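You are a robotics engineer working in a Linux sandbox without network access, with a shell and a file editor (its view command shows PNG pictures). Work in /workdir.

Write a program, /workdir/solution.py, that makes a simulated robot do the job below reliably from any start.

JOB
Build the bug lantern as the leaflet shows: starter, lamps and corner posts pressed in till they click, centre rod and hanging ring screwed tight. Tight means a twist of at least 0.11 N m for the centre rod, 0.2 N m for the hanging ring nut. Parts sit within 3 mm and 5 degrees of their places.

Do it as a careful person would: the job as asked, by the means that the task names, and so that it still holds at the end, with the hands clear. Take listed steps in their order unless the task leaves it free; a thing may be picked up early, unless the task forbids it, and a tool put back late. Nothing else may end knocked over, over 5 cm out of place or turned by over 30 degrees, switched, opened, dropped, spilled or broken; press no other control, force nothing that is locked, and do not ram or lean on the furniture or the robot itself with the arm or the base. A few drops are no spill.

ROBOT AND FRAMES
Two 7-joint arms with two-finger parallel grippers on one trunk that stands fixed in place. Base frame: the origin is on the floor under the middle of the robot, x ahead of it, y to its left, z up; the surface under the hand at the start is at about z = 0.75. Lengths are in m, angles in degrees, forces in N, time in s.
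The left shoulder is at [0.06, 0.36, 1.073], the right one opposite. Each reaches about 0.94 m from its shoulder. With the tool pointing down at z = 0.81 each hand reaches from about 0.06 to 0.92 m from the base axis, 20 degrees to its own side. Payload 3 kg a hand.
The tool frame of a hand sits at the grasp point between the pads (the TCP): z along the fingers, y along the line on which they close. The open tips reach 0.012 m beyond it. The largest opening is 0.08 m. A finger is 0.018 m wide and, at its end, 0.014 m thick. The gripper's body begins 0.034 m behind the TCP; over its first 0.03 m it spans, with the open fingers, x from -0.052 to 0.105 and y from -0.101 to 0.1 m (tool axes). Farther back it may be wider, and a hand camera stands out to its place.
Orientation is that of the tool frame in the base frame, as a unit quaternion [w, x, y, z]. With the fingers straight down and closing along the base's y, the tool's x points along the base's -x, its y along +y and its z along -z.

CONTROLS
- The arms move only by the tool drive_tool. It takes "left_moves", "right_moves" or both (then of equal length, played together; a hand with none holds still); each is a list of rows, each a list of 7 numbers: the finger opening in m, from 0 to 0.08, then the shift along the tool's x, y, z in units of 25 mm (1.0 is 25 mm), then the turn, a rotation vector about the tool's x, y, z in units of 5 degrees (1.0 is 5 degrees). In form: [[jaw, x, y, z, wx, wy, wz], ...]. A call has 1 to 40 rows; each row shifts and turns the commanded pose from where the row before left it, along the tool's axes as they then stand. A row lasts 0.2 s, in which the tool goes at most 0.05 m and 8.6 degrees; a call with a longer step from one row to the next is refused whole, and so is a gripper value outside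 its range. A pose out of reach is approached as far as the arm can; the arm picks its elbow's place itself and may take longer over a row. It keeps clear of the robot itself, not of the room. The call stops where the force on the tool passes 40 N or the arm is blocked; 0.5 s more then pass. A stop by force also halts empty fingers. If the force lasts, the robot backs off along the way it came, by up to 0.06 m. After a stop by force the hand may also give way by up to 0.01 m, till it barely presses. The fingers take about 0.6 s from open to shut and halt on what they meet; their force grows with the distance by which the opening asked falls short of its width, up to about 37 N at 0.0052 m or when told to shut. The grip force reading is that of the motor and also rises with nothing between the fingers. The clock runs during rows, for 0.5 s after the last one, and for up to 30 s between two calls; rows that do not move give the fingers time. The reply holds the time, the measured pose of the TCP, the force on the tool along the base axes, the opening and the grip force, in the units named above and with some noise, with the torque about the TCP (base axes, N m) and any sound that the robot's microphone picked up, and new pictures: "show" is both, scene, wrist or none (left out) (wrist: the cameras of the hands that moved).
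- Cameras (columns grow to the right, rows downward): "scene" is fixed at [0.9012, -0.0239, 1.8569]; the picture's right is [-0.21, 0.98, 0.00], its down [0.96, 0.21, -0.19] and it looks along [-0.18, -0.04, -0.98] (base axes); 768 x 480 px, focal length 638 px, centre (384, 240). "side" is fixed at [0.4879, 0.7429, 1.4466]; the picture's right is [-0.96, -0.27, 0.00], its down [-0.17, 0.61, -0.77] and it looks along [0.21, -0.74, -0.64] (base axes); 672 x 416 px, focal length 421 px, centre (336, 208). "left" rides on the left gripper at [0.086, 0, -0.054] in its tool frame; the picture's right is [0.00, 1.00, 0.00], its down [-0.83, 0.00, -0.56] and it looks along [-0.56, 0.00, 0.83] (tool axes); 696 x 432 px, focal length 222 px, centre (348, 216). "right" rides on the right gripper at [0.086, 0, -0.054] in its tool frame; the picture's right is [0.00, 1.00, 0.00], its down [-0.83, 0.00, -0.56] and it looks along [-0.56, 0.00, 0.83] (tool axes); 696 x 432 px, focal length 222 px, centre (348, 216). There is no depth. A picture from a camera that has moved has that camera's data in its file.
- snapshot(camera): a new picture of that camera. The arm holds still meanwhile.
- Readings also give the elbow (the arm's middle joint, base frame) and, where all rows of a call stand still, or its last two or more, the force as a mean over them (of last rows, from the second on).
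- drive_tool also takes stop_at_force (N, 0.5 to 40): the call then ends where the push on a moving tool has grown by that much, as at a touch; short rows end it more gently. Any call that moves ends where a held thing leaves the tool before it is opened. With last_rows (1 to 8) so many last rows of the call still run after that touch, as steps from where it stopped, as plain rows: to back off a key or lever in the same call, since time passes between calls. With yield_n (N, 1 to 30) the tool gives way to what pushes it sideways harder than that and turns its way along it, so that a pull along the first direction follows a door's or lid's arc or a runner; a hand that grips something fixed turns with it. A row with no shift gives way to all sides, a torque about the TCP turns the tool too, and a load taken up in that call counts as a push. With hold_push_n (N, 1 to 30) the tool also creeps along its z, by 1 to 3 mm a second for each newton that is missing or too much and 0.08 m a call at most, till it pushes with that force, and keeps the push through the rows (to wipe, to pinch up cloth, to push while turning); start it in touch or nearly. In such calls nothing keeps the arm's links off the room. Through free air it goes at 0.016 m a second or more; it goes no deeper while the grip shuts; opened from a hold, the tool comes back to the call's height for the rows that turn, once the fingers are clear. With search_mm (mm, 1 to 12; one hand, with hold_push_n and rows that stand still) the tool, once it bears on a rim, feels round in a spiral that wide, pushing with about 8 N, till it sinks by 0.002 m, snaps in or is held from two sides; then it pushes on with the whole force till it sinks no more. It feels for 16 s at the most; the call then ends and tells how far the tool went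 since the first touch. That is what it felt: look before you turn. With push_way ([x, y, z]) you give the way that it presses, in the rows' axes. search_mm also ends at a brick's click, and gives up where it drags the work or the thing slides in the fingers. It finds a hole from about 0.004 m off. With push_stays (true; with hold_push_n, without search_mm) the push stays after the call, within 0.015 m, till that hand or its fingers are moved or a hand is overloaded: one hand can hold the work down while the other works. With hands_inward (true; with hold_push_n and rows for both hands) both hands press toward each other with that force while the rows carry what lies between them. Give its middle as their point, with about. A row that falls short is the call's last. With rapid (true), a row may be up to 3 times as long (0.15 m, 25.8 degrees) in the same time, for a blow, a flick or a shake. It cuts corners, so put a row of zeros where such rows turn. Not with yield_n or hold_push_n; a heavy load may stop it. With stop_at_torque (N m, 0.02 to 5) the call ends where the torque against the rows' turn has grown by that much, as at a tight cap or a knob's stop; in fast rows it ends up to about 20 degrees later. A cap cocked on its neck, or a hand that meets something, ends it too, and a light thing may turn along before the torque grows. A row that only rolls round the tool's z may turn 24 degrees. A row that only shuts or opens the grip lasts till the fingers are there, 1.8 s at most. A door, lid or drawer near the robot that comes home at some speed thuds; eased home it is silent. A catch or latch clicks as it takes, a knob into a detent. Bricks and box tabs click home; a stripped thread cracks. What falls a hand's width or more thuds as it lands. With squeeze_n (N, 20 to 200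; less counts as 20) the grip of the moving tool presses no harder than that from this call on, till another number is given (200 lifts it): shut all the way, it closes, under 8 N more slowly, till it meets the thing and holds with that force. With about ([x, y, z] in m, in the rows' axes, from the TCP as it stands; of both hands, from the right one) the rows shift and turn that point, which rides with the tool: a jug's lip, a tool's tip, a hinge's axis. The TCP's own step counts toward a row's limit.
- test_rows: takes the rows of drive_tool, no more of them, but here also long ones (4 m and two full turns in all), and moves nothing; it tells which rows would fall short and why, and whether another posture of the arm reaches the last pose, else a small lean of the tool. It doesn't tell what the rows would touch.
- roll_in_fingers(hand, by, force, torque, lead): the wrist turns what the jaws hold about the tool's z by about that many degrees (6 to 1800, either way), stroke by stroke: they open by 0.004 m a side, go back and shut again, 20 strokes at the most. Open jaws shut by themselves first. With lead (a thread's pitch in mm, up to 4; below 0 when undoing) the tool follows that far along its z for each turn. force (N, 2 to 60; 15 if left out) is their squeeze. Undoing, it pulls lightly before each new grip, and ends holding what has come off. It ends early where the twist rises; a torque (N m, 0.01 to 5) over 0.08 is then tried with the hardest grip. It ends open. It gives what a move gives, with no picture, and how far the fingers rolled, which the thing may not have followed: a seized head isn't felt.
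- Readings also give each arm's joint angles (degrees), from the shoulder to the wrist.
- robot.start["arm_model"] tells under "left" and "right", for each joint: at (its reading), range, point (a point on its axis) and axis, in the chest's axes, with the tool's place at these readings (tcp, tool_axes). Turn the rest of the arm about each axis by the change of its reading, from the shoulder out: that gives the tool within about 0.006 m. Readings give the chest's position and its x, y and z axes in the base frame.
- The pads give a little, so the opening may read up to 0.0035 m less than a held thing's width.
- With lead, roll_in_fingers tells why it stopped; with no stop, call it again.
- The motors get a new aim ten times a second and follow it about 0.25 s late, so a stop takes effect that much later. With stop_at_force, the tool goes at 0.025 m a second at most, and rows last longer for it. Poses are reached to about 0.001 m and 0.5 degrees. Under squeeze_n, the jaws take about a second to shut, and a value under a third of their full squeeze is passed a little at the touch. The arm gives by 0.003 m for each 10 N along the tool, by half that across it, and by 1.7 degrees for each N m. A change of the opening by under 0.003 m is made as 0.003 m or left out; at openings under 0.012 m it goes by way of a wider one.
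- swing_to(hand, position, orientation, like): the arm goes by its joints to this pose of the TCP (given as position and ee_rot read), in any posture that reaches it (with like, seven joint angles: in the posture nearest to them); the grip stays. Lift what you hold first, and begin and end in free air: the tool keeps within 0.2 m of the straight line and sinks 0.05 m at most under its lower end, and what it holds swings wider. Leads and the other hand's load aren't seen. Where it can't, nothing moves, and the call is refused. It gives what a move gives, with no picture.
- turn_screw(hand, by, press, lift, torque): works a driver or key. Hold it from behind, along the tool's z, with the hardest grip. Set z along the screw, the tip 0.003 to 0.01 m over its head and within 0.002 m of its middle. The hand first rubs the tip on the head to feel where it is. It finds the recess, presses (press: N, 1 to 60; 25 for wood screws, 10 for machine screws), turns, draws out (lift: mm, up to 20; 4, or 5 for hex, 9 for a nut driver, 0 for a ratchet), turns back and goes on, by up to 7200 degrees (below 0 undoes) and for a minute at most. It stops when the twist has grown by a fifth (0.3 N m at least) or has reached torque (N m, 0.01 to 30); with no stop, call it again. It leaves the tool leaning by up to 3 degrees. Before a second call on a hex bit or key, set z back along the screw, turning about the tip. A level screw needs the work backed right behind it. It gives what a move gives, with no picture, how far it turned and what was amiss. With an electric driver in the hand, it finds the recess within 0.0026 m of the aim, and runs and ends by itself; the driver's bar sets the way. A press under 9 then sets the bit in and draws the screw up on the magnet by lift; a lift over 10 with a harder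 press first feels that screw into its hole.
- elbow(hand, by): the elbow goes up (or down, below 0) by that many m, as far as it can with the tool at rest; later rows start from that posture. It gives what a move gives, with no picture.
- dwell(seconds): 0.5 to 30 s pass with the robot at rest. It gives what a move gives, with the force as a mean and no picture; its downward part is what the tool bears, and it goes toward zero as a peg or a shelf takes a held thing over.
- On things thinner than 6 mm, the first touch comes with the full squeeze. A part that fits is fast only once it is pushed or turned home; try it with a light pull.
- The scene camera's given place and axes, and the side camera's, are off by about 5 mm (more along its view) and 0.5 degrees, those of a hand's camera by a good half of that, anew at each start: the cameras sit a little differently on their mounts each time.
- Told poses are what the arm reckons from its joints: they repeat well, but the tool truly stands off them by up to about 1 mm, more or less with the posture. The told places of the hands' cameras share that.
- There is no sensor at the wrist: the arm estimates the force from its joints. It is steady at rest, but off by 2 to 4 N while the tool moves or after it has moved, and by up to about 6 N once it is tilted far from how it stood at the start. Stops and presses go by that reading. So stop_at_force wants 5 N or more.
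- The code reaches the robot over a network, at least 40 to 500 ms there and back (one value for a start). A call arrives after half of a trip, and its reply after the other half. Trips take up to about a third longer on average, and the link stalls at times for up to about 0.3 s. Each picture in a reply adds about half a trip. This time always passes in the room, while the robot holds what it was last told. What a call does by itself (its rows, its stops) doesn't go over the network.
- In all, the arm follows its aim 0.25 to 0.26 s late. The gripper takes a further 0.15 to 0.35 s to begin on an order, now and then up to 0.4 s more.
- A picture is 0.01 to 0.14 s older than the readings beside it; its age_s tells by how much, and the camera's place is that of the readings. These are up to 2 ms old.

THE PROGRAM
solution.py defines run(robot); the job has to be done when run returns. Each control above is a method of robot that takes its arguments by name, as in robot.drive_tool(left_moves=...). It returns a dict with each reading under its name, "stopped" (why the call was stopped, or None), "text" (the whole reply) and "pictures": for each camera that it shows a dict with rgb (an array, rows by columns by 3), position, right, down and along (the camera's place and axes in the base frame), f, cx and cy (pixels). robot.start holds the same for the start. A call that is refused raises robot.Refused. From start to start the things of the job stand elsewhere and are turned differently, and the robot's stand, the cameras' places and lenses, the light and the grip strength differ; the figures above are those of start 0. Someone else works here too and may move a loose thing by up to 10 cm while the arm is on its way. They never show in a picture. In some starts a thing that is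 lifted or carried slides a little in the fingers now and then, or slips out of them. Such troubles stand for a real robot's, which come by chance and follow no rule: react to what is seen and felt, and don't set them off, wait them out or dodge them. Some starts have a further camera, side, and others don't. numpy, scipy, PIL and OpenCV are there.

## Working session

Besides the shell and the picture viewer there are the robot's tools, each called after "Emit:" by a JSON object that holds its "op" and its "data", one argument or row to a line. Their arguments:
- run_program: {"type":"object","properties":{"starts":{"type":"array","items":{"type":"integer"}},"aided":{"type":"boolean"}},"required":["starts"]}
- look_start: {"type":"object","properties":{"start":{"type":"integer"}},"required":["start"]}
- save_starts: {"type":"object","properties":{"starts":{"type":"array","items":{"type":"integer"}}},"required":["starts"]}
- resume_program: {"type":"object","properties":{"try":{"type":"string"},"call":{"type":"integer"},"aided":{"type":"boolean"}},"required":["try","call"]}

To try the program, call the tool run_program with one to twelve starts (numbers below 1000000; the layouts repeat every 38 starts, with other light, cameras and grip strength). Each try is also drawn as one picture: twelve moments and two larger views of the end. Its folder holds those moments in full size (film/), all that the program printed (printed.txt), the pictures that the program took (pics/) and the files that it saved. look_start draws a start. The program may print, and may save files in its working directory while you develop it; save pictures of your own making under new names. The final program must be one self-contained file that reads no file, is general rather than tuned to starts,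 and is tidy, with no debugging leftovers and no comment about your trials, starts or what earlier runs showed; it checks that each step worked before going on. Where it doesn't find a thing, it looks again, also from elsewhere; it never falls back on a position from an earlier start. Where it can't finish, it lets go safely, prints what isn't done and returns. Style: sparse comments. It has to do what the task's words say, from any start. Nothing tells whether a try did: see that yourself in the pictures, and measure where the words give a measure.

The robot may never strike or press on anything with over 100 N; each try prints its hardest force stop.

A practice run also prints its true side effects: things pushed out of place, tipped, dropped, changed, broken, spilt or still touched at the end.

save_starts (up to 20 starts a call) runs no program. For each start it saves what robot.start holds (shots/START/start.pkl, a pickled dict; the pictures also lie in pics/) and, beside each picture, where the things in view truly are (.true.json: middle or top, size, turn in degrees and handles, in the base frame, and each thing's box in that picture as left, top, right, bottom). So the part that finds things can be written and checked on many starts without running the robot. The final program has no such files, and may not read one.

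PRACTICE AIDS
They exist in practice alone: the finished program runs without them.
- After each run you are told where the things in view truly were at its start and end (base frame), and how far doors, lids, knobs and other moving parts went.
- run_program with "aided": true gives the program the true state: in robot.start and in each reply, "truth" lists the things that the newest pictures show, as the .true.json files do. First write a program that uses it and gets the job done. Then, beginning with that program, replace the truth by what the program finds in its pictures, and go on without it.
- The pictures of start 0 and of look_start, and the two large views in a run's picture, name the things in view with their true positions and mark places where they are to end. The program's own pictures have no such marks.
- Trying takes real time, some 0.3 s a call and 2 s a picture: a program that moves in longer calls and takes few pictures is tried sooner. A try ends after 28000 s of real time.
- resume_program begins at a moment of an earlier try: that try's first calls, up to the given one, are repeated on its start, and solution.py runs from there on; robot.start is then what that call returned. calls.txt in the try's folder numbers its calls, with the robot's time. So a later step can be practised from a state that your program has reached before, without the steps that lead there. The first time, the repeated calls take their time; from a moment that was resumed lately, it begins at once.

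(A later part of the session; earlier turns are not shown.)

```bash
cd /workdir; cat src/z_dev.py; cat tmp/mock.py
```

```text
# ================================================================ development hooks
import pickle, time, traceback, sys, os
np.set_printoptions(precision=1, suppress=True, linewidth=220)
LOG, DUMP, W0, SPY, CAP, OFFSETS = None, None, time.time(), None, 2700, False
TRUE_NAMES = {'base': 'bug lantern base', 'roof': 'lantern roof', 'starter': 'lamp starter', 'lamp': 'violet lamp'}


def note(*a):
    print('%5.0f %5.0f %4.0f' % (time.time() - W0, SPY.t if SPY else 0, time.process_time()), *a, file=LOG, flush=True)


def brief(T):
    return '%s z%s yaw %.1f' % (T[:3, 3], (T[:3, 2] * 100).round().astype(int), yaw_of(T))


def versus(kind, pose):
    if pose is None or not SPY:
        return ''
    mid = apply(pose, kind.shape.middle)
    ts = [t for t in SPY.truth or [] if t['name'] == TRUE_NAMES.get(kind.name, kind.name)]
    if not ts:
        return ''
    t = min(ts, key=lambda t: np.linalg.norm(1000 * np.array(t['centre']) - mid))
    return 'ERR %s tilt %.1f/%s yaw %.1f/%s' % (mid - 1000 * np.array(t['centre']), angle_between(pose[:3, 2], Z), t['tilt'], yaw_of(pose), t['yaw'])


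def log_view(job, hand, view):
    if DUMP:
        pic = dict(SPY.picture)
        pic['rgb'] = cv2.imencode('.png', pic['rgb'])[1].tobytes()
        state = [(t.kind.name, t.pose if t.known else None, getattr(t.holder, 'name', None) or (t.holder.kind.name if t.holder else None)) for t in job.things]
        pickle.dump(dict(pic=pic, hand=hand.name, gap=hand.gap, mount=hand.camera.mount, wood=hand.camera.wood, state=state, truth=SPY.truth, t=SPY.t,
                         other=(job.other(hand).pose, job.other(hand).gap)), DUMP)
        DUMP.flush()
    SPY.views += 1
    note('  view', SPY.views - 1, hand.name)


def log_fit(job, thing, pose, credit, tag='refit'):
    note(' ', tag, thing.kind.name, '%.2f' % credit, '' if pose is None else brief(pose), versus(thing.kind, pose))


def log_mounts(job):
    for h in job.hands:
        note('mount', h.name, untwist(inv(MOUNT) @ h.camera.mount).round(2).tolist())


def log_sight(job, hand, k, T, q):
    note('  sight%d %.2f' % (k, q), untwist(inv(hand.pose) @ T @ inv(hand.taken)), versus(hand.part.kind, T))


def grip_text(g):
    return 'spot(%g,%g,w%g) at %s along %s x %s skew %g drag %s cost %.1f' % (g.spot.x, g.spot.z, g.spot.width, g.tool[:3, 3], (100 * g.tool[:3, 2]).round(), (100 * g.tool[:3, 0]).round(), g.skew, g.drag, g.cost)


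def log_pick(job, hand, part, grip):
    T = grip.at(part.pose)
    note('PICK', part.kind.name, hand.name, grip_text(grip), 'lean %.0f' % angle_between(T[:3, 2], -Z), hand.arm.solve(T[None])[0][0].round())


def log_placing(job, hand, p):
    T = above(p.holder.pose @ p.seat, p.early) @ inv(hand.part.place)
    note('PLACE', hand.part.kind.name, hand.name, p.seat[:3, 3], 'early', p.early, 'cost %.1f' % p.cost, 'lean %.0f' % angle_between(T[:3, 2], -Z),
         'room %.1f' % room(skin_of(job.bodies(hand.part)), T, hand.grip.release), hand.arm.solve(T[None])[0][0].round())


def dev_offset(hand, goal, attempt):
    if OFFSETS and not attempt:
        a, r = RNG.uniform(0, 6.3), RNG.uniform(2, 4)
        note('  OFFSET', np.array([r * np.cos(a), r * np.sin(a)]))
        goal = shift(r * np.cos(a), r * np.sin(a), 0) @ goal
        hand.move(shift((goal - hand.pose)[:2, 3], 0) @ hand.pose, still=2)
    return goal


class Spy:
    def __init__(s, robot):
        s.robot, s.start, s.Refused, s.t, s.truth, s.views, s.n = robot, robot.start, robot.Refused, 0, robot.start.get('truth'), 0, 0
        s.all_truth, s.tcps = {}, [np.zeros(3)]
        s.learn()

    def learn(s, r=None):
        tcps = [1000 * np.array(r[h + '_position']) for h in ('left', 'right')] if r and 'left_position' in r else s.tcps
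        s.tcps = tcps
        for t in s.truth or []:
            c, old = 1000 * np.array(t['centre']), s.all_truth.setdefault(t['name'], [])
            if not any(np.linalg.norm(c - o) < 8 for o in old):
                if old and min(np.linalg.norm(c - p) for p in tcps) > 125:
                    note('JUMP', t['name'], c, t['yaw'], t['tilt'], 'nearest before', min(old, key=lambda o: np.linalg.norm(c - o)))
                old.append(c)

    def __getattr__(s, name):
        def call(**k):
            s.n += 1
            try:
                r = getattr(s.robot, name)(**k)
            except s.Refused as e:
                note('    REFUSED', name, e)
                raise
            s.truth, s.t = r.get('truth', s.truth), r.get('time_s', s.t)
            s.learn(r)
            if s.t > CAP:
                raise TimeoutError
            if name == 'snapshot':
                s.picture = r['pictures'][k['camera']]
            elif name == 'test_rows':
                note('    #%d test' % s.n, r['text'][:200])
            else:
                h = k.get('hand') or ('left' if 'left_moves' in k else 'right')
                opts = {a: b for a, b in k.items() if not a.endswith('moves') and a not in ('hand', 'position', 'orientation', 'like')}
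                extra = {a: b for a, b in r.items() if a in ('heard', 'fingers rolled', 'strokes', 'stops so far', h + '_mean force') or (name == 'roll_in_fingers' and not a.startswith(('left', 'right', 'chest', 'tr', 'te', 'pi', 'ti')))}
                note('    #%d' % s.n, h[0], name[:5], len(k.get(h + '_moves', [])), opts or '', 1000 * np.array(r[h + '_position']), 'q', np.array(r[h + '_joint angles']).round().astype(int),
                     'F', r[h + '_wrist_force'], 'T', r[h + '_torque'], 'gap %.1f/%.0f' % (1000 * r[h + '_finger_gap'], r[h + '_grasp_force']), (r['stopped'] or '')[:130], extra or '')
            return r
        return call


def twist_steps(job, hand, part, steps):
    hand.drive([], 4)
    centre, first = job.base.pose[:3, 3], hand.pose
    for k in range(steps + 1):
        if k:
            hand.move(*[spun(hand.pose, centre, Z, -a) for a in (2, 4, 6)], still=3)
        job.look(job.other(hand))
        torque = hand.torque + np.cross((hand.pose[:3, 3] - centre) / 1000, hand.force)
        note('  TWIST %.1f Tz %.2f axis %.2f gap %.1f' % (apart(first, hand.pose)[1], hand.torque[2], torque[2], hand.gap),
             [(t['name'][-4:], t['yaw'], round(1000 * t['centre'][2])) for t in SPY.truth if t['name'] in ('bug lantern base', 'centre rod') or 'ring' in t['name']])


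def screw_trial(job, hand, part, stroke):
    note('  STROKES', stroke + 1, hand.stopped[:40])
    if part.kind.shape is RING:
        hand.open(14)
        hand.drive([], 3)
        hand.open(0)
        twist_steps(job, hand, part, 9)


def hub_trial(job, hand, part):
    views = [job.look(h) for h in job.hands]
    for vs in (views[:1], views[1:], views):
        T, c = settle(part.kind, part.pose, vs, job.bodies(part), 1, 2.5)
        note('  HEIGHT', (T - part.pose)[:3, 3], '%.2f' % c, versus(part.kind, part.pose))
    if part.kind.shape is ROD:
        spot, seat = Spot(0, 102, 18.4, ROUND), part.place
        grips = [Grip(shift(0, 0, 102) @ spin @ turn(Y, lean) @ turn(X, 180), spot, 0.0) for spin in ROUND for lean in (-45, -52, 45, 52)]
        grips = job.ranked(hand, grips, part)
        grips = [replace(g, cost=g.cost + p.cost) for g, p in zip(grips, job.placings(hand, part, grips, job.base, [seat])) if p]
        if not grips:
            return note('NO HUB GRIP')
        grip = min(grips, key=lambda g: g.cost)
        job.approach(hand, part, grip)
        job.seize(hand, part, grip)
        twist_steps(job, hand, part, 8)
        job.let_go(hand, job.base)
        part.place = seat
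        hand.open(grip.opening)
        hand.lift(HOVER + 20)


def dev_run(robot, only=None, files=True):
    global LOG, DUMP, SPY, OFFSETS
    if files:
        LOG, DUMP = open('log.txt', 'w'), open('views.pkl', 'wb')
    SPY = Spy(robot)
    job = Job(SPY)
    OFFSETS = files and int(os.getcwd()[-1] if os.getcwd()[-1].isdigit() else 1000 * robot.start['left_position'][0]) % 2 == 1
    note('OFFSETS', OFFSETS, os.getcwd())
    persist, advance = job.persist, job.advance

    def skipping(step, done=lambda: True, setbacks=8):
        try:
            persist(step, done, min(setbacks, 5))
        except StopIteration:
            pass
        except Setback as e:
            note('GAVE UP', e)
            job.withdraw()

    def filtered(name):
        if only and not only(job, name):
            raise StopIteration
        advance(name)
    job.persist, job.advance = skipping, filtered
    try:
        job.build()
        job.withdraw()
        note('FINISHED', [p.kind.name for p in job.parts if not p.done])
    except Exception:
        note('CRASH', traceback.format_exc())
    return job


def run(robot):
    dev_run(robot)
# usage: mock.py [render] starts...
exec(open('/workdir/tmp/dev.py').read())
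exec(compile(open('/workdir/src/z_dev.py').read(),'/workdir/src/z_dev.py','exec'))
REV={v:k for k,v in TRUE_NAMES.items()}
class Mock:
    class Refused(Exception): pass
    def __init__(s,n,render):
        s.d=pickle.load(open(f'/workdir/shots/{n}/start.pkl','rb'));s.render=render;s.t=0;rng=np.random.default_rng(n)
        W=true_world(n);s.things=[Thing(KINDS[REV.get(k,k)],T) for k,v in W.items() for T in v]
        for t in s.things:
            low=apply(t.place,t.kind.shape.skin)[:,2].min()-TABLE
            t.place=above(t.place,(4 if low>2 else 0)-low)
        mid=(W['rack'][0]+W['tray'][0])[:3,3]/2
        s.things.append(Thing(KINDS['leaflet'],at(mid[0]+rng.uniform(205,240),mid[1]+rng.uniform(20,110),750,rng.uniform(-12,12))))
        tree=cKDTree([p for p in skin_of([(t.kind.shape,t.pose) for t in s.things]) if p[2]>756])
        R={**pickle.load(open('/workdir/tmp/ringsA.pkl','rb'))[0],**pickle.load(open('/workdir/tmp/ringsB.pkl','rb'))[0]};T=R[n]
        if n in(1,30): T=shift(np.r_[(apply(W['tray'][0],[100,60,0] if n==1 else [0,-60,0])-apply(T,RING.middle))[:2],0])@T
        T=Planner.grounded(type('P',(),{'parts':[]}),Thing(KINDS['hanging ring']),T,100,30);loc=apply(inv(W['tray'][0]),apply(T,RING.middle));T=above(T,4*(loc[0]<125))
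        T=min((shift(d,0)@T for d in rng.normal(size=(200,2))*3),key=lambda P:np.linalg.norm((P-T)[:2,3])+50*(tree.query(apply(P,RING.skin))[0].min()<2.5))
        s.things.append(Thing(KINDS['hanging ring'],T))
        s.base=[t for t in s.things if t.kind.name=='base'][0]
        s.H={}
        for h in('left','right'):
            H=s.H[h]=Hand(type('R',(),{'start':s.d}),h);H.arm.low,H.arm.high=np.array(s.d['arm_model'][h]['range']).T;H.arm.low[3]=30;H.cmd=H.pose;H.push=0;H.mount=MOUNT@twist(rng.normal(size=6)*[1.8,1.8,3,.2,.2,.2])
        s.start=dict(s.d);s.start['pictures']={h:s.picture(h) for h in s.H};s.start['truth']=s.truth();s.warned=set()
    def truth(s): return [dict(name=TRUE_NAMES.get(t.kind.name,t.kind.name),centre=apply(t.pose,t.kind.shape.middle)/1000,yaw=round(yaw_of(t.pose),1),tilt=round(angle_between(t.pose[:3,2],Z),1)) for t in s.things]
    def picture(s,h):
        H=s.H[h];C=H.pose@MOUNT;rgb=np.full((432,696,3),100,np.uint8)
        if s.render:
            M=H.pose@H.mount;px=np.stack(np.meshgrid(np.arange(696),np.arange(432)),-1).reshape(-1,2)+RNG.uniform(-.4,.4,(696*432,2))
            rays=unit(np.c_[(px-[347.5,215.5])/222,np.ones(len(px))])@M[:3,:3].T
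            B=[(t.kind.shape,t.pose) for t in s.things]+[(PALM,H.pose)]+finger_bodies(H.pose,H.gap)+s.H['left' if h=='right' else 'right'].bodies()
            out=[]
            for r in np.array_split(rays,8):
                d,c,n,o=cast(M[:3,3],r,B);out.append(COLOURS[c]*(0.75+0.3*(n@unit(np.array([-.5,.4,.7]))))[:,None])
            rgb=cv2.GaussianBlur(np.vstack(out).reshape(432,696,3),(0,0),.6).clip(0,255).astype(np.uint8)
        return dict(rgb=rgb,position=C[:3,3]/1000,right=C[:3,0],down=C[:3,1],along=C[:3,2],f=222,cx=348,cy=216)
    def reply(s,stopped=None,**k):
        r=dict(stopped=stopped,text='',time_s=s.t,truth=s.truth(),**k)
        for h,H in s.H.items():
            x,y,z,w=Rotation.from_matrix(H.pose[:3,:3]).as_quat()
            r.update({h+'_position':H.pose[:3,3]/1000,h+'_ee_rot':[w,x,y,z],h+'_joint angles':H.joints,h+'_finger_gap':H.gap/1000,h+'_wrist_force':[0,0,round(1.7*H.push,1)],h+'_torque':[0,0,0],h+'_grasp_force':0})
        return r
    def snapshot(s,camera): s.t+=.4;return dict(pictures={camera:s.picture(camera)},truth=s.truth())
    def test_rows(s,**k): return dict(text='')
    def dwell(s,**k): return s.reply()
    def roll_in_fingers(s,**k): return s.reply()
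    def swing_to(s,hand,position,orientation,like):
        note('WARN swing');H=s.H[hand];H.joints=np.array(like);H.cmd=H.pose=H.arm.forward(H.joints[None])[0][0];return s.reply()
    def warn(s,*a):
        if a[:3] not in s.warned: s.warned.add(a[:3]);note('WARN',*a)
    def drive_tool(s,**k):
        h='left' if 'left_moves' in k else 'right';H=s.H[h];O=s.H['left' if h=='right' else 'right'];rows=k[h+'_moves'];assert 0<len(rows)<=40;s.t+=.6;heard={}
        for row in rows:
            assert all(type(v) is float for v in row) and 0<=row[0]<=.08
            d=np.r_[np.array(row[1:4])*25,np.array(row[4:])*5];assert np.linalg.norm(d[:3])<=50 and np.linalg.norm(d[3:])<=(8.6 if d[:5].any() else 24)
            s.t+=max(.2,np.linalg.norm(d[:3])/25*('stop_at_force' in k))
            jaw=row[0]*1000
            if jaw!=H.jaw: s.t+=.8
            H.jaw=jaw
            if H.part and jaw>H.gap:
                p=H.part;H.part=None
                if p.holder is H:
                    p.put(p.pose)
                    for seat in p.kind.seats:
                        if np.linalg.norm((s.base.pose@seat-p.pose)[:2,3])<3: p.put(above(p.pose,(s.base.pose@seat-p.pose)[2,3]-6*(p.kind.name=='centre rod' and getattr(p,'n',0))) if p.kind.fastening=='screw' else min((s.base.pose@above(seat,-6*(p.kind.name=='centre rod'))@S for S in p.kind.turns),key=lambda T:apart(T,p.pose)[1]));p.n=1;break
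                    else:
                        if p is not s.base: p.put(Planner.grounded(type('P',(),{'parts':[]}),p,p.pose,0,30));low=apply(p.pose,p.kind.shape.skin)[:,2].min()-TABLE;note('  released at',round(low,1));p.put(above(p.pose,(4 if low>3 else 0)-low))
            if not H.part and jaw<1:
                dist,p,spot=min(((np.linalg.norm(apply(t.pose,[sp.x,0,sp.z])-H.pose[:3,3]),t,sp) for t in s.things for sp in t.kind.spots if any(abs((t.pose@S)[:3,1]@H.pose[:3,1])>.66 for S in sp.spins)),key=lambda a:a[0])
                if dist<20:
                    y=max(((p.pose@S)[:3,1] for S in spot.spins),key=lambda y:y@H.pose[:3,1]);P=p.pose
                    if spot.spins is not ROUND: P=spun(P,H.pose[:3,3],unit(np.cross(y,H.pose[:3,1])),angle_between(y,H.pose[:3,1]))
                    P=shift(-H.pose[:3,1]*((apply(P,[spot.x,0,spot.z])-H.pose[:3,3])@H.pose[:3,1]))@P
                    p.put(P,H);H.part=p;H.gap=spot.width;p.clicked=False
            if not H.part: H.gap=jaw
            if not d.any(): continue
            if k.get('hold_push_n') and not H.part:
                p=min(s.things,key=lambda t:np.linalg.norm(apply(t.pose,t.kind.shape.middle)-H.pose[:3,3]));p.put(H.cmd@twist(d)@inv(H.cmd)@p.pose)
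            H.cmd=H.cmd@twist(d);T=H.cmd;H.push=0
            if k.get('stop_at_force')==6 and not H.part and abs(H.gap-20)<.1 and T[2,3]<782: H.push=782-T[2,3]+2.1;T=above(T,H.push-2.1)
            if H.part and H.part.holder is H and H.part is not s.base:
                P=T@H.part.place
                for seat in H.part.kind.seats:
                    e=(P-s.base.pose@seat)[:3,3]+[0,0,7*(H.part.kind.fastening=='screw' and 'stop_at_force' not in k)]
                    if np.linalg.norm(e[:2])<2.5 and e[2]<0: H.push=-e[2];T=above(T,H.push);break
                if H.push>9 and not H.part.clicked: heard={'heard':'snap'};H.part.clicked=True
            q,miss=H.arm.solve(T[None],H.joints);H.joints=q[0];H.pose=H.arm.forward(q)[0][0]
            if miss[0]>2: s.warn('short',h,round(s.t/10),miss.round(),H.joints.round())
            for t in s.things:
                if t is not H.part and np.linalg.norm(t.pose[:3,3]-H.pose[:3,3])<450:
                    pts=skin_of([(t.kind.shape,t.pose)]);r=room(pts,H.pose,H.gap)
                    if r<-0.3: s.warn('hand hits',h,t.kind.name,round(r,1))
            if min(headroom(H.pose,H.gap))<0: s.warn('table',h,0)
            r=room(skin_of(O.bodies())[::3],H.pose,H.gap,30)
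            if r<5: s.warn('hands meet',h,round(s.t/10),round(r,1))
            if k.get('stop_at_force',40)<40 and H.push>2: H.cmd=H.pose;H.push=0;return s.reply('stopped: force')
        return s.reply(**heard)
render=sys.argv[1]=='render'
if not render:
    def truest(kind,T,taken=()):
        c=[t.pose@S for t in M.things if t.kind.name==kind.name and not any(alike(kind,t.pose,S,10,180) for S in taken) for S in (kind.turns if T is not None else [UP])]
        return c[0] if T is None else min(c,key=lambda P:sum(apart(P,T)))
    search=lambda kind,views,region,others,taken=():(truest(kind,None,taken),1.)
    settle=track=lambda kind,T,*a:(truest(kind,T),1.)
    def fit(shape,T,*a,**k):
        kind=[k for k in KINDS.values() if k.shape is shape][0];return truest(kind,T),.8,None
    calibrate=lambda *a:None
    joined=lambda b:b[0][0]
    twist_steps=lambda *a:None
for n in sys.argv[1+render:]:
    LOG=open(f'/workdir/tmp/mock/{n}.txt','w');W0=time.time()
    ONLY=os.environ.get('ONLY');M=Mock(int(n),render);dev_run(M,ONLY and (lambda job,name:name.split()[-1] in ONLY),files=False);LOG.close()
    L=open(f'/workdir/tmp/mock/{n}.txt').read().splitlines()
    print(n,"lays",sum("LAY" in l for l in L),'skews',[l.split('skew')[1].split()[0] for l in L if 'PICK' in l and 'skew 0' not in l],'drags',sum('DRAGGED' in l for l in L),L[-1][:150] if L[-1] else L[-2][:150],flush=True)
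    for l in L:
        if "WARN" in l or "SETBACK" in l or "GAVE" in l: print('    ',l[:170])
```

```bash
cd /workdir/tmp; cat t54.py; echo ------; cat t55.py; echo ------; cat t42.py; echo ------; cat t52.py; echo -----; cat ed.py; echo ----; cat dev.py; echo -----; cat rv.py; cat lg.sh lf.sh; ls /workdir /workdir/runs 2>/dev/null | tail -60
```

```text
exec(open('rv.py').read())
np.set_printoptions(precision=0)
def job_at(run,t):
    R=Run(run); i=max(k for k,r in enumerate(R.rec) if r['t']<=t)
    n=int(run.split('start')[1])%38
    d=pickle.load(open(f'/workdir/shots/{n}/start.pkl','rb'))
    J=Job(type('R',(),{'start':d,'Refused':Exception}))
    for th,(name,T,h) in zip(J.things,R.state(i)):
        th.place,th.holder=T,None
    for th,(name,T,h) in zip(J.things,R.state(i)):
        if h in('base','rack','tray'): th.put(T,getattr(J,h))
    return R,i,J
if __name__=='__main__':
  for run,t in (('011_start40',559),('011_start66',481)):
    R,i,J=job_at(run,t); h=J.hands[1]
    print(run,h.arm.points[0],J.tray.pose[:3,3],yaw_of(J.tray.pose))
    for p in J.all('lamp')+J.all('hanging ring')+J.all('starter'):
        print(p.kind.name,p.holder and p.holder.kind.name,p.pose[:3,3],100*p.pose[:3,2],100*p.pose[:3,0],'in tray',apply(inv(J.tray.pose),apply(p.pose,p.kind.shape.middle)), [ (t['centre'],t['yaw'],t['tilt']) for k in range(8) for t in [R.truth(k,p.kind.name,apply(p.pose,p.kind.shape.middle))] if t][:1])
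    p=[p for p in J.all('lamp') if p.holder is None][0]
    m=apply(p.pose,[0,0,61])-h.arm.points[0]
    print('r',np.linalg.norm(m[:2]),'off',angle_between(unit(m[:2]),p.pose[:2,2]))
    G=J.touches(p);tools=np.array([g.at(p.pose) for g in G]);q,miss=h.arm.solve(tools)
    pts=skin_of(J.bodies())
    for g,T,ms in zip(G,tools,miss):
        if ms<8: print(T[:3,3],100*T[:3,2],'miss %.1f'%ms,np.round(headroom(T,g.opening),1),'room %.1f'%room(pts,T,g.opening))
    G=J.reaches(p);tools=np.array([g.at(p.pose) for g in G]);q,miss=h.arm.solve(tools)
    for k in np.argsort(miss)[:8]:
        g,T=G[k],tools[k];print('grip',g.spot.z,g.skew,T[:3,3],100*T[:3,2],'miss %.1f'%miss[k],np.round(headroom(T,g.opening),1),'room %.1f'%room(pts,T,g.opening))
------
__name__='x';exec(open('t54.py').read())
def top(J,f,extra=[]):
    im=np.full((700,700,3),255,np.uint8)
    for k,(s,T) in enumerate(J.bodies()+extra):
        P=apply(T,s.skin)
        for x,y,z in P[np.argsort(P[:,2])]:
            c=int(np.clip((z-750)*4,0,255))
            cv2.circle(im,(int(700-(y+520)*1.25),int(700-(x-500)*1.25)),1,(255-c,60,c),-1)
    for r in (800,850,889): cv2.circle(im,(int(700-(-360+520)*1.25),int(700-(60-500)*1.25)),int(r*1.25),(0,160,0),1)
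    return im
ims=[]
for run,t in (('011_start40',559),('011_start66',481)):
    R,i,J=job_at(run,t); ims.append(top(J,0))
sheet(ims,2)
------
exec(open('/workdir/tmp/dev.py').read())
np.set_printoptions(precision=0)
R={**pickle.load(open('/workdir/tmp/ringsA.pkl','rb'))[0],**pickle.load(open('/workdir/tmp/ringsB.pkl','rb'))[0]}
for n in map(int,sys.argv[1:]):
    d=pickle.load(open(f'/workdir/shots/{n}/start.pkl','rb'));Rb=type('R',(),{'start':d});W=true_world(n)
    H=[Hand(Rb,'left'),Hand(Rb,'right')]
    th=[Thing(KINDS['base'],W['bug lantern base'][0]),Thing(KINDS['rack'],W['rack'][0]),Thing(KINDS['tray'],W['tray'][0]),Thing(KINDS['leaflet']),Thing(KINDS['roof'],W['lantern roof'][0]),Thing(KINDS['hanging ring'],R[n])]
    P=Planner(H,th);L=[Thing(KINDS['lamp']) for _ in range(2)]
    for part,T in zip(L,W['violet lamp']): part.put(P.grounded(part,T,100))
    for part in L:
        P.things=th+L;T=part.pose
        if abs(T[2,2])>.5 or P.picks(H[1],part): continue
        m=apply(part.pose,[0,0,61])-H[1].arm.points[0]
        for tag in('both','alone'):
            t=time.time();w=P.drags(H[1],part);g=min(w,key=lambda g:g.cost,default=None);tt=P.ranked(H[1],P.touches(part),part)
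            print(n,tag,'r %.0f'%np.linalg.norm(m[:2]),'off %.0f'%angle_between(unit(m[:2]),T[:2,2]),'touch',len(tt),tt and (round(tt[0].cost),tt[0].tool[:3,3]),len(w),g and (g.drag,round(g.cost)),'%.1fs'%(time.time()-t),flush=True)
            if w: break
            P.things=th+[part]
------
import re,glob
for d in sorted(glob.glob('../runs/011_start*')):
    L=[l for l in open(d+'/log.txt') if ' T [' in l or 'STROKES' in l or 'TWIST' in l or 'PICK' in l]
    out=[];prev=None;mode=None
    for i,l in enumerate(L):
        if 'PICK' in l:
            mode='rod' if 'centre rod' in l else 'ring' if 'ring' in l else None
            if mode and out and out[-1]!='|': out.append('|')
        if ' T [' not in l: continue
        m=re.search(r'#\d+ (\w) \w+ (\d+) .* T \[(.*?)\] gap ([\d.]+)/(\d+)',l)
        if not m: continue
        tz=float(m[3].split(',')[2]);cur=(m[1],int(m[2]),tz,int(m[5]))
        if mode and prev and prev[0]==cur[0] and prev[3]>15 and cur[3]<5 and prev[1] in(6,8): out.append(('%.0f' if prev[1]==8 else '*%.0f')%(100*(prev[2]-tz)))
        prev=cur
    print(d[12:],' '.join(out))
-----
s=F=None
def edit(f):
    global s,F
    if F: open(F,'w').write(s)
    F=f
    if f: s=open(f).read()
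def sub(a,b):
    global s
    assert s.count(a)==1,(a,s.count(a))
    s=s.replace(a,b)
def between(a,b,t):
    global s
    i=s.index(a);j=s.index(b,i)
    s=s[:i]+t+s[j:]
----
import sys,pickle,glob,time
for _f in sorted(glob.glob('/workdir/src/[a-f]_*.py')): exec(compile(open(_f).read(),_f,'exec'))
np.set_printoptions(precision=2,suppress=True,linewidth=200)
class Eye:
    def __init__(s,t=(0,0,0),r=(0,0,0)): s.mount=MOUNT@twist(np.r_[t,r]);s.wood=None
def load(f,eyes=None):
    V=[]
    eyes=eyes or {'left':Eye(),'right':Eye()}
    for p in pickle.load(open(f'/workdir/runs/{f}/views.pkl','rb')):
        v=View(p,eyes.get(p['h']) or Eye(),1000*p['gap'] if 'gap' in p else None);v.rgb=p['rgb'];v.raw=p;V.append(v)
    return V
def E3(): return {'left':Eye([1.09,-0.14,5.56],[-0.015,0.305,-0.06]),'right':Eye([1.63,5.13,2.2],[-0.16,0.316,0.095])}
def overlay(v,bodies,others=[],size=700,pad=12,focus=None,blocked=True,gamma=0.65):
    P=[]
    for i,(s,T) in enumerate(bodies):
        e,st,w=outline(v,s,T,[b for j,b in enumerate(bodies) if j!=i]+others+(v.blockers if blocked else []),3000)
        if len(e): P.append(np.c_[v.project(apply(T,e[:,0])),w])
    P=np.vstack(P) if P else np.array([[348,216,1.]])
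    Q=P[:,:2] if focus is None else v.project(focus)
    c=(Q.min(0)+Q.max(0))/2;r=(Q.max(0)-Q.min(0)).max()/2+pad;k=size/2/r
    M=np.array([[k,0,size/2-k*c[0]],[0,k,size/2-k*c[1]]])
    im=cv2.warpAffine(v.rgb[:,:,::-1],M,(size,size),flags=cv2.INTER_CUBIC);im=(255*(im/255.)**gamma).astype(np.uint8)
    for x,y,w in P:
        q=M@[x,y,1];cv2.circle(im,(int(q[0]*8),int(q[1]*8)),9,(0,0,255) if w>0.9 else (255,0,255) if w>0.5 else (255,255,0),-1,cv2.LINE_AA,3)
    return im
def sheet(ims,cols=2,f='/workdir/tmp/a.jpg'):
    ims=list(ims)
    while len(ims)%cols: ims.append(ims[0]*0)
    cv2.imwrite(f,np.vstack([np.hstack(ims[i:i+cols]) for i in range(0,len(ims),cols)]),[1,90])
def at(x,y,z,yaw=0): return shift(x,y,z)@turn(Z,yaw)
import truth as tr
SH={'bug lantern base':BASE,'guard panel':PANEL,'wire grid':GRID,'lantern roof':ROOF,'corner post':POST,'violet lamp':LAMP,'lamp starter':STARTER,'centre rod':ROD}
def true_pose(t):
    h=t['size'][2]*500;T=at(*np.array(t['centre'])*1000,t['yaw'])
    return T@turn(Y,t['tilt'])@shift(0,0,-h)
def true_world(s):
    Tr=tr.truth(s);W={k:[true_pose(t) for t in v] for k,v in Tr.items()}
    g=min(W['wire grid'],key=lambda T:T[1,3]);p=max(W['corner post'],key=lambda T:T[1,3]);W['rack']=[g@inv(RACK_SLOTS['wire grid'][0])];W['tray']=[W['centre rod'][0]@inv(ROD_SLOT)]
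    return W
SH.update(rack=RACK,tray=TRAY)
def start_views(s,cal=True):
    d=pickle.load(open(f'/workdir/shots/{s}/start.pkl','rb'));V={}
    for h,p in d['pictures'].items():
        v=V[h]=View(p,Eye(),80 if h in('left','right') else None);v.rgb=p['rgb']
        if v.gap and cal:
            T,q,H=fit(PAIR80,v.tool,[v],[],[3,3,3,.1,.1,.1],about=v.camera,blocked=False);v.source.mount=inv(T)@v.camera
    return d,V
PAIR80=finger_pair(80)
-----
exec(open('/workdir/tmp/dev.py').read())
import os
TRUE_NAMES = {'base': 'bug lantern base', 'roof': 'lantern roof', 'starter': 'lamp starter', 'lamp': 'violet lamp'}
class Run:
    def __init__(s, name):
        s.f = open(f'/workdir/runs/{name}/views.pkl', 'rb'); s.rec = []; s.name = name
        while True:
            try: s.rec.append(pickle.load(s.f))
            except Exception: break
        s.cams = {h: Camera() for h in ('left', 'right')}
        for r in s.rec: s.cams[r['hand']].mount, s.cams[r['hand']].wood = r['mount'], r['wood']
    def __len__(s): return len(s.rec)
    def view(s, i):
        r = s.rec[i]; p = dict(r['pic']); p['rgb'] = cv2.imdecode(np.frombuffer(p['rgb'], np.uint8), 1)
        v = View(p, s.cams[r['hand']], r['gap']); v.rgb = p['rgb']; v.rec = r; v.i = i
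        v.blockers += [(BODY, r['other'][0])] + finger_bodies(*r['other'])
        return v
    def state(s, i): return s.rec[i]['state']
    def bodies(s, i, skip=()): return [(KINDS[n].shape, T) for k, (n, T, h) in enumerate(s.state(i)) if T is not None and k not in skip]
    def held(s, i):
        return next(((k, n, T) for k, (n, T, h) in enumerate(s.state(i)) if h in ('left', 'right')), None)
    def truth(s, i, name, near=None):
        ts = [t for t in s.rec[i]['truth'] or [] if t['name'] == TRUE_NAMES.get(name, name)]
        if not ts: return None
        return ts[0] if near is None else min(ts, key=lambda t: np.linalg.norm(1000*np.array(t['centre']) - near))
def raw(v, size=(696, 432)): return (255*(v.rgb[:, :, ::-1]/255.)**0.75).astype(np.uint8)
#!/bin/bash
# condensed log
grep -v '^ *[0-9]* *[0-9]* *[0-9]*     #' $1/log.txt | grep -v '  view ' | grep -v 'watcher \[\|refit rack' | awk '/ sight /{n++; if(n%2==0) next} {print}' | sed -E 's/^ *[0-9]+ +([0-9]+) +[0-9]+/\1/; s/ +/ /g; s/z\[ ?-?[01] -?[01] 100\]//' | cut -c1-${2:-150}
#!/bin/bash
# full log between sim times $2 and $3
awk -v a=$2 -v b=$3 '$2>=a && $2<=b' $1/log.txt | sed -E "s/^ *[0-9]+ +([0-9]+) +[0-9]+/\1/; s/ +/ /g; s/z\[ ?-?[01] -?[01] 100\]//; s/\{'(left|right)_mean force': [^}]*\}//; s/stop_at_//" | { if [ -z "$5" ]; then sed -E 's/ q \[[^]]*\]//'; else cat; fi; } | cut -c1-${4:-170}
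/workdir:
__pycache__
pics
runs
shots
solution.py
src
start0
tmp

/workdir/runs:
003_start3
004_start3
005_start3
006_start3
007_start3
007_start7
009_start117
009_start193
009_start231
009_start3
009_start41
009_start79
010_start304
010_start305
010_start307
010_start308
010_start309
010_start311
010_start317
010_start318
010_start326
010_start332
010_start333
010_start340
011_start40
011_start42
011_start45
011_start51
011_start53
011_start59
011_start66
011_start67
011_start68
011_start71
011_start76
011_start77
```

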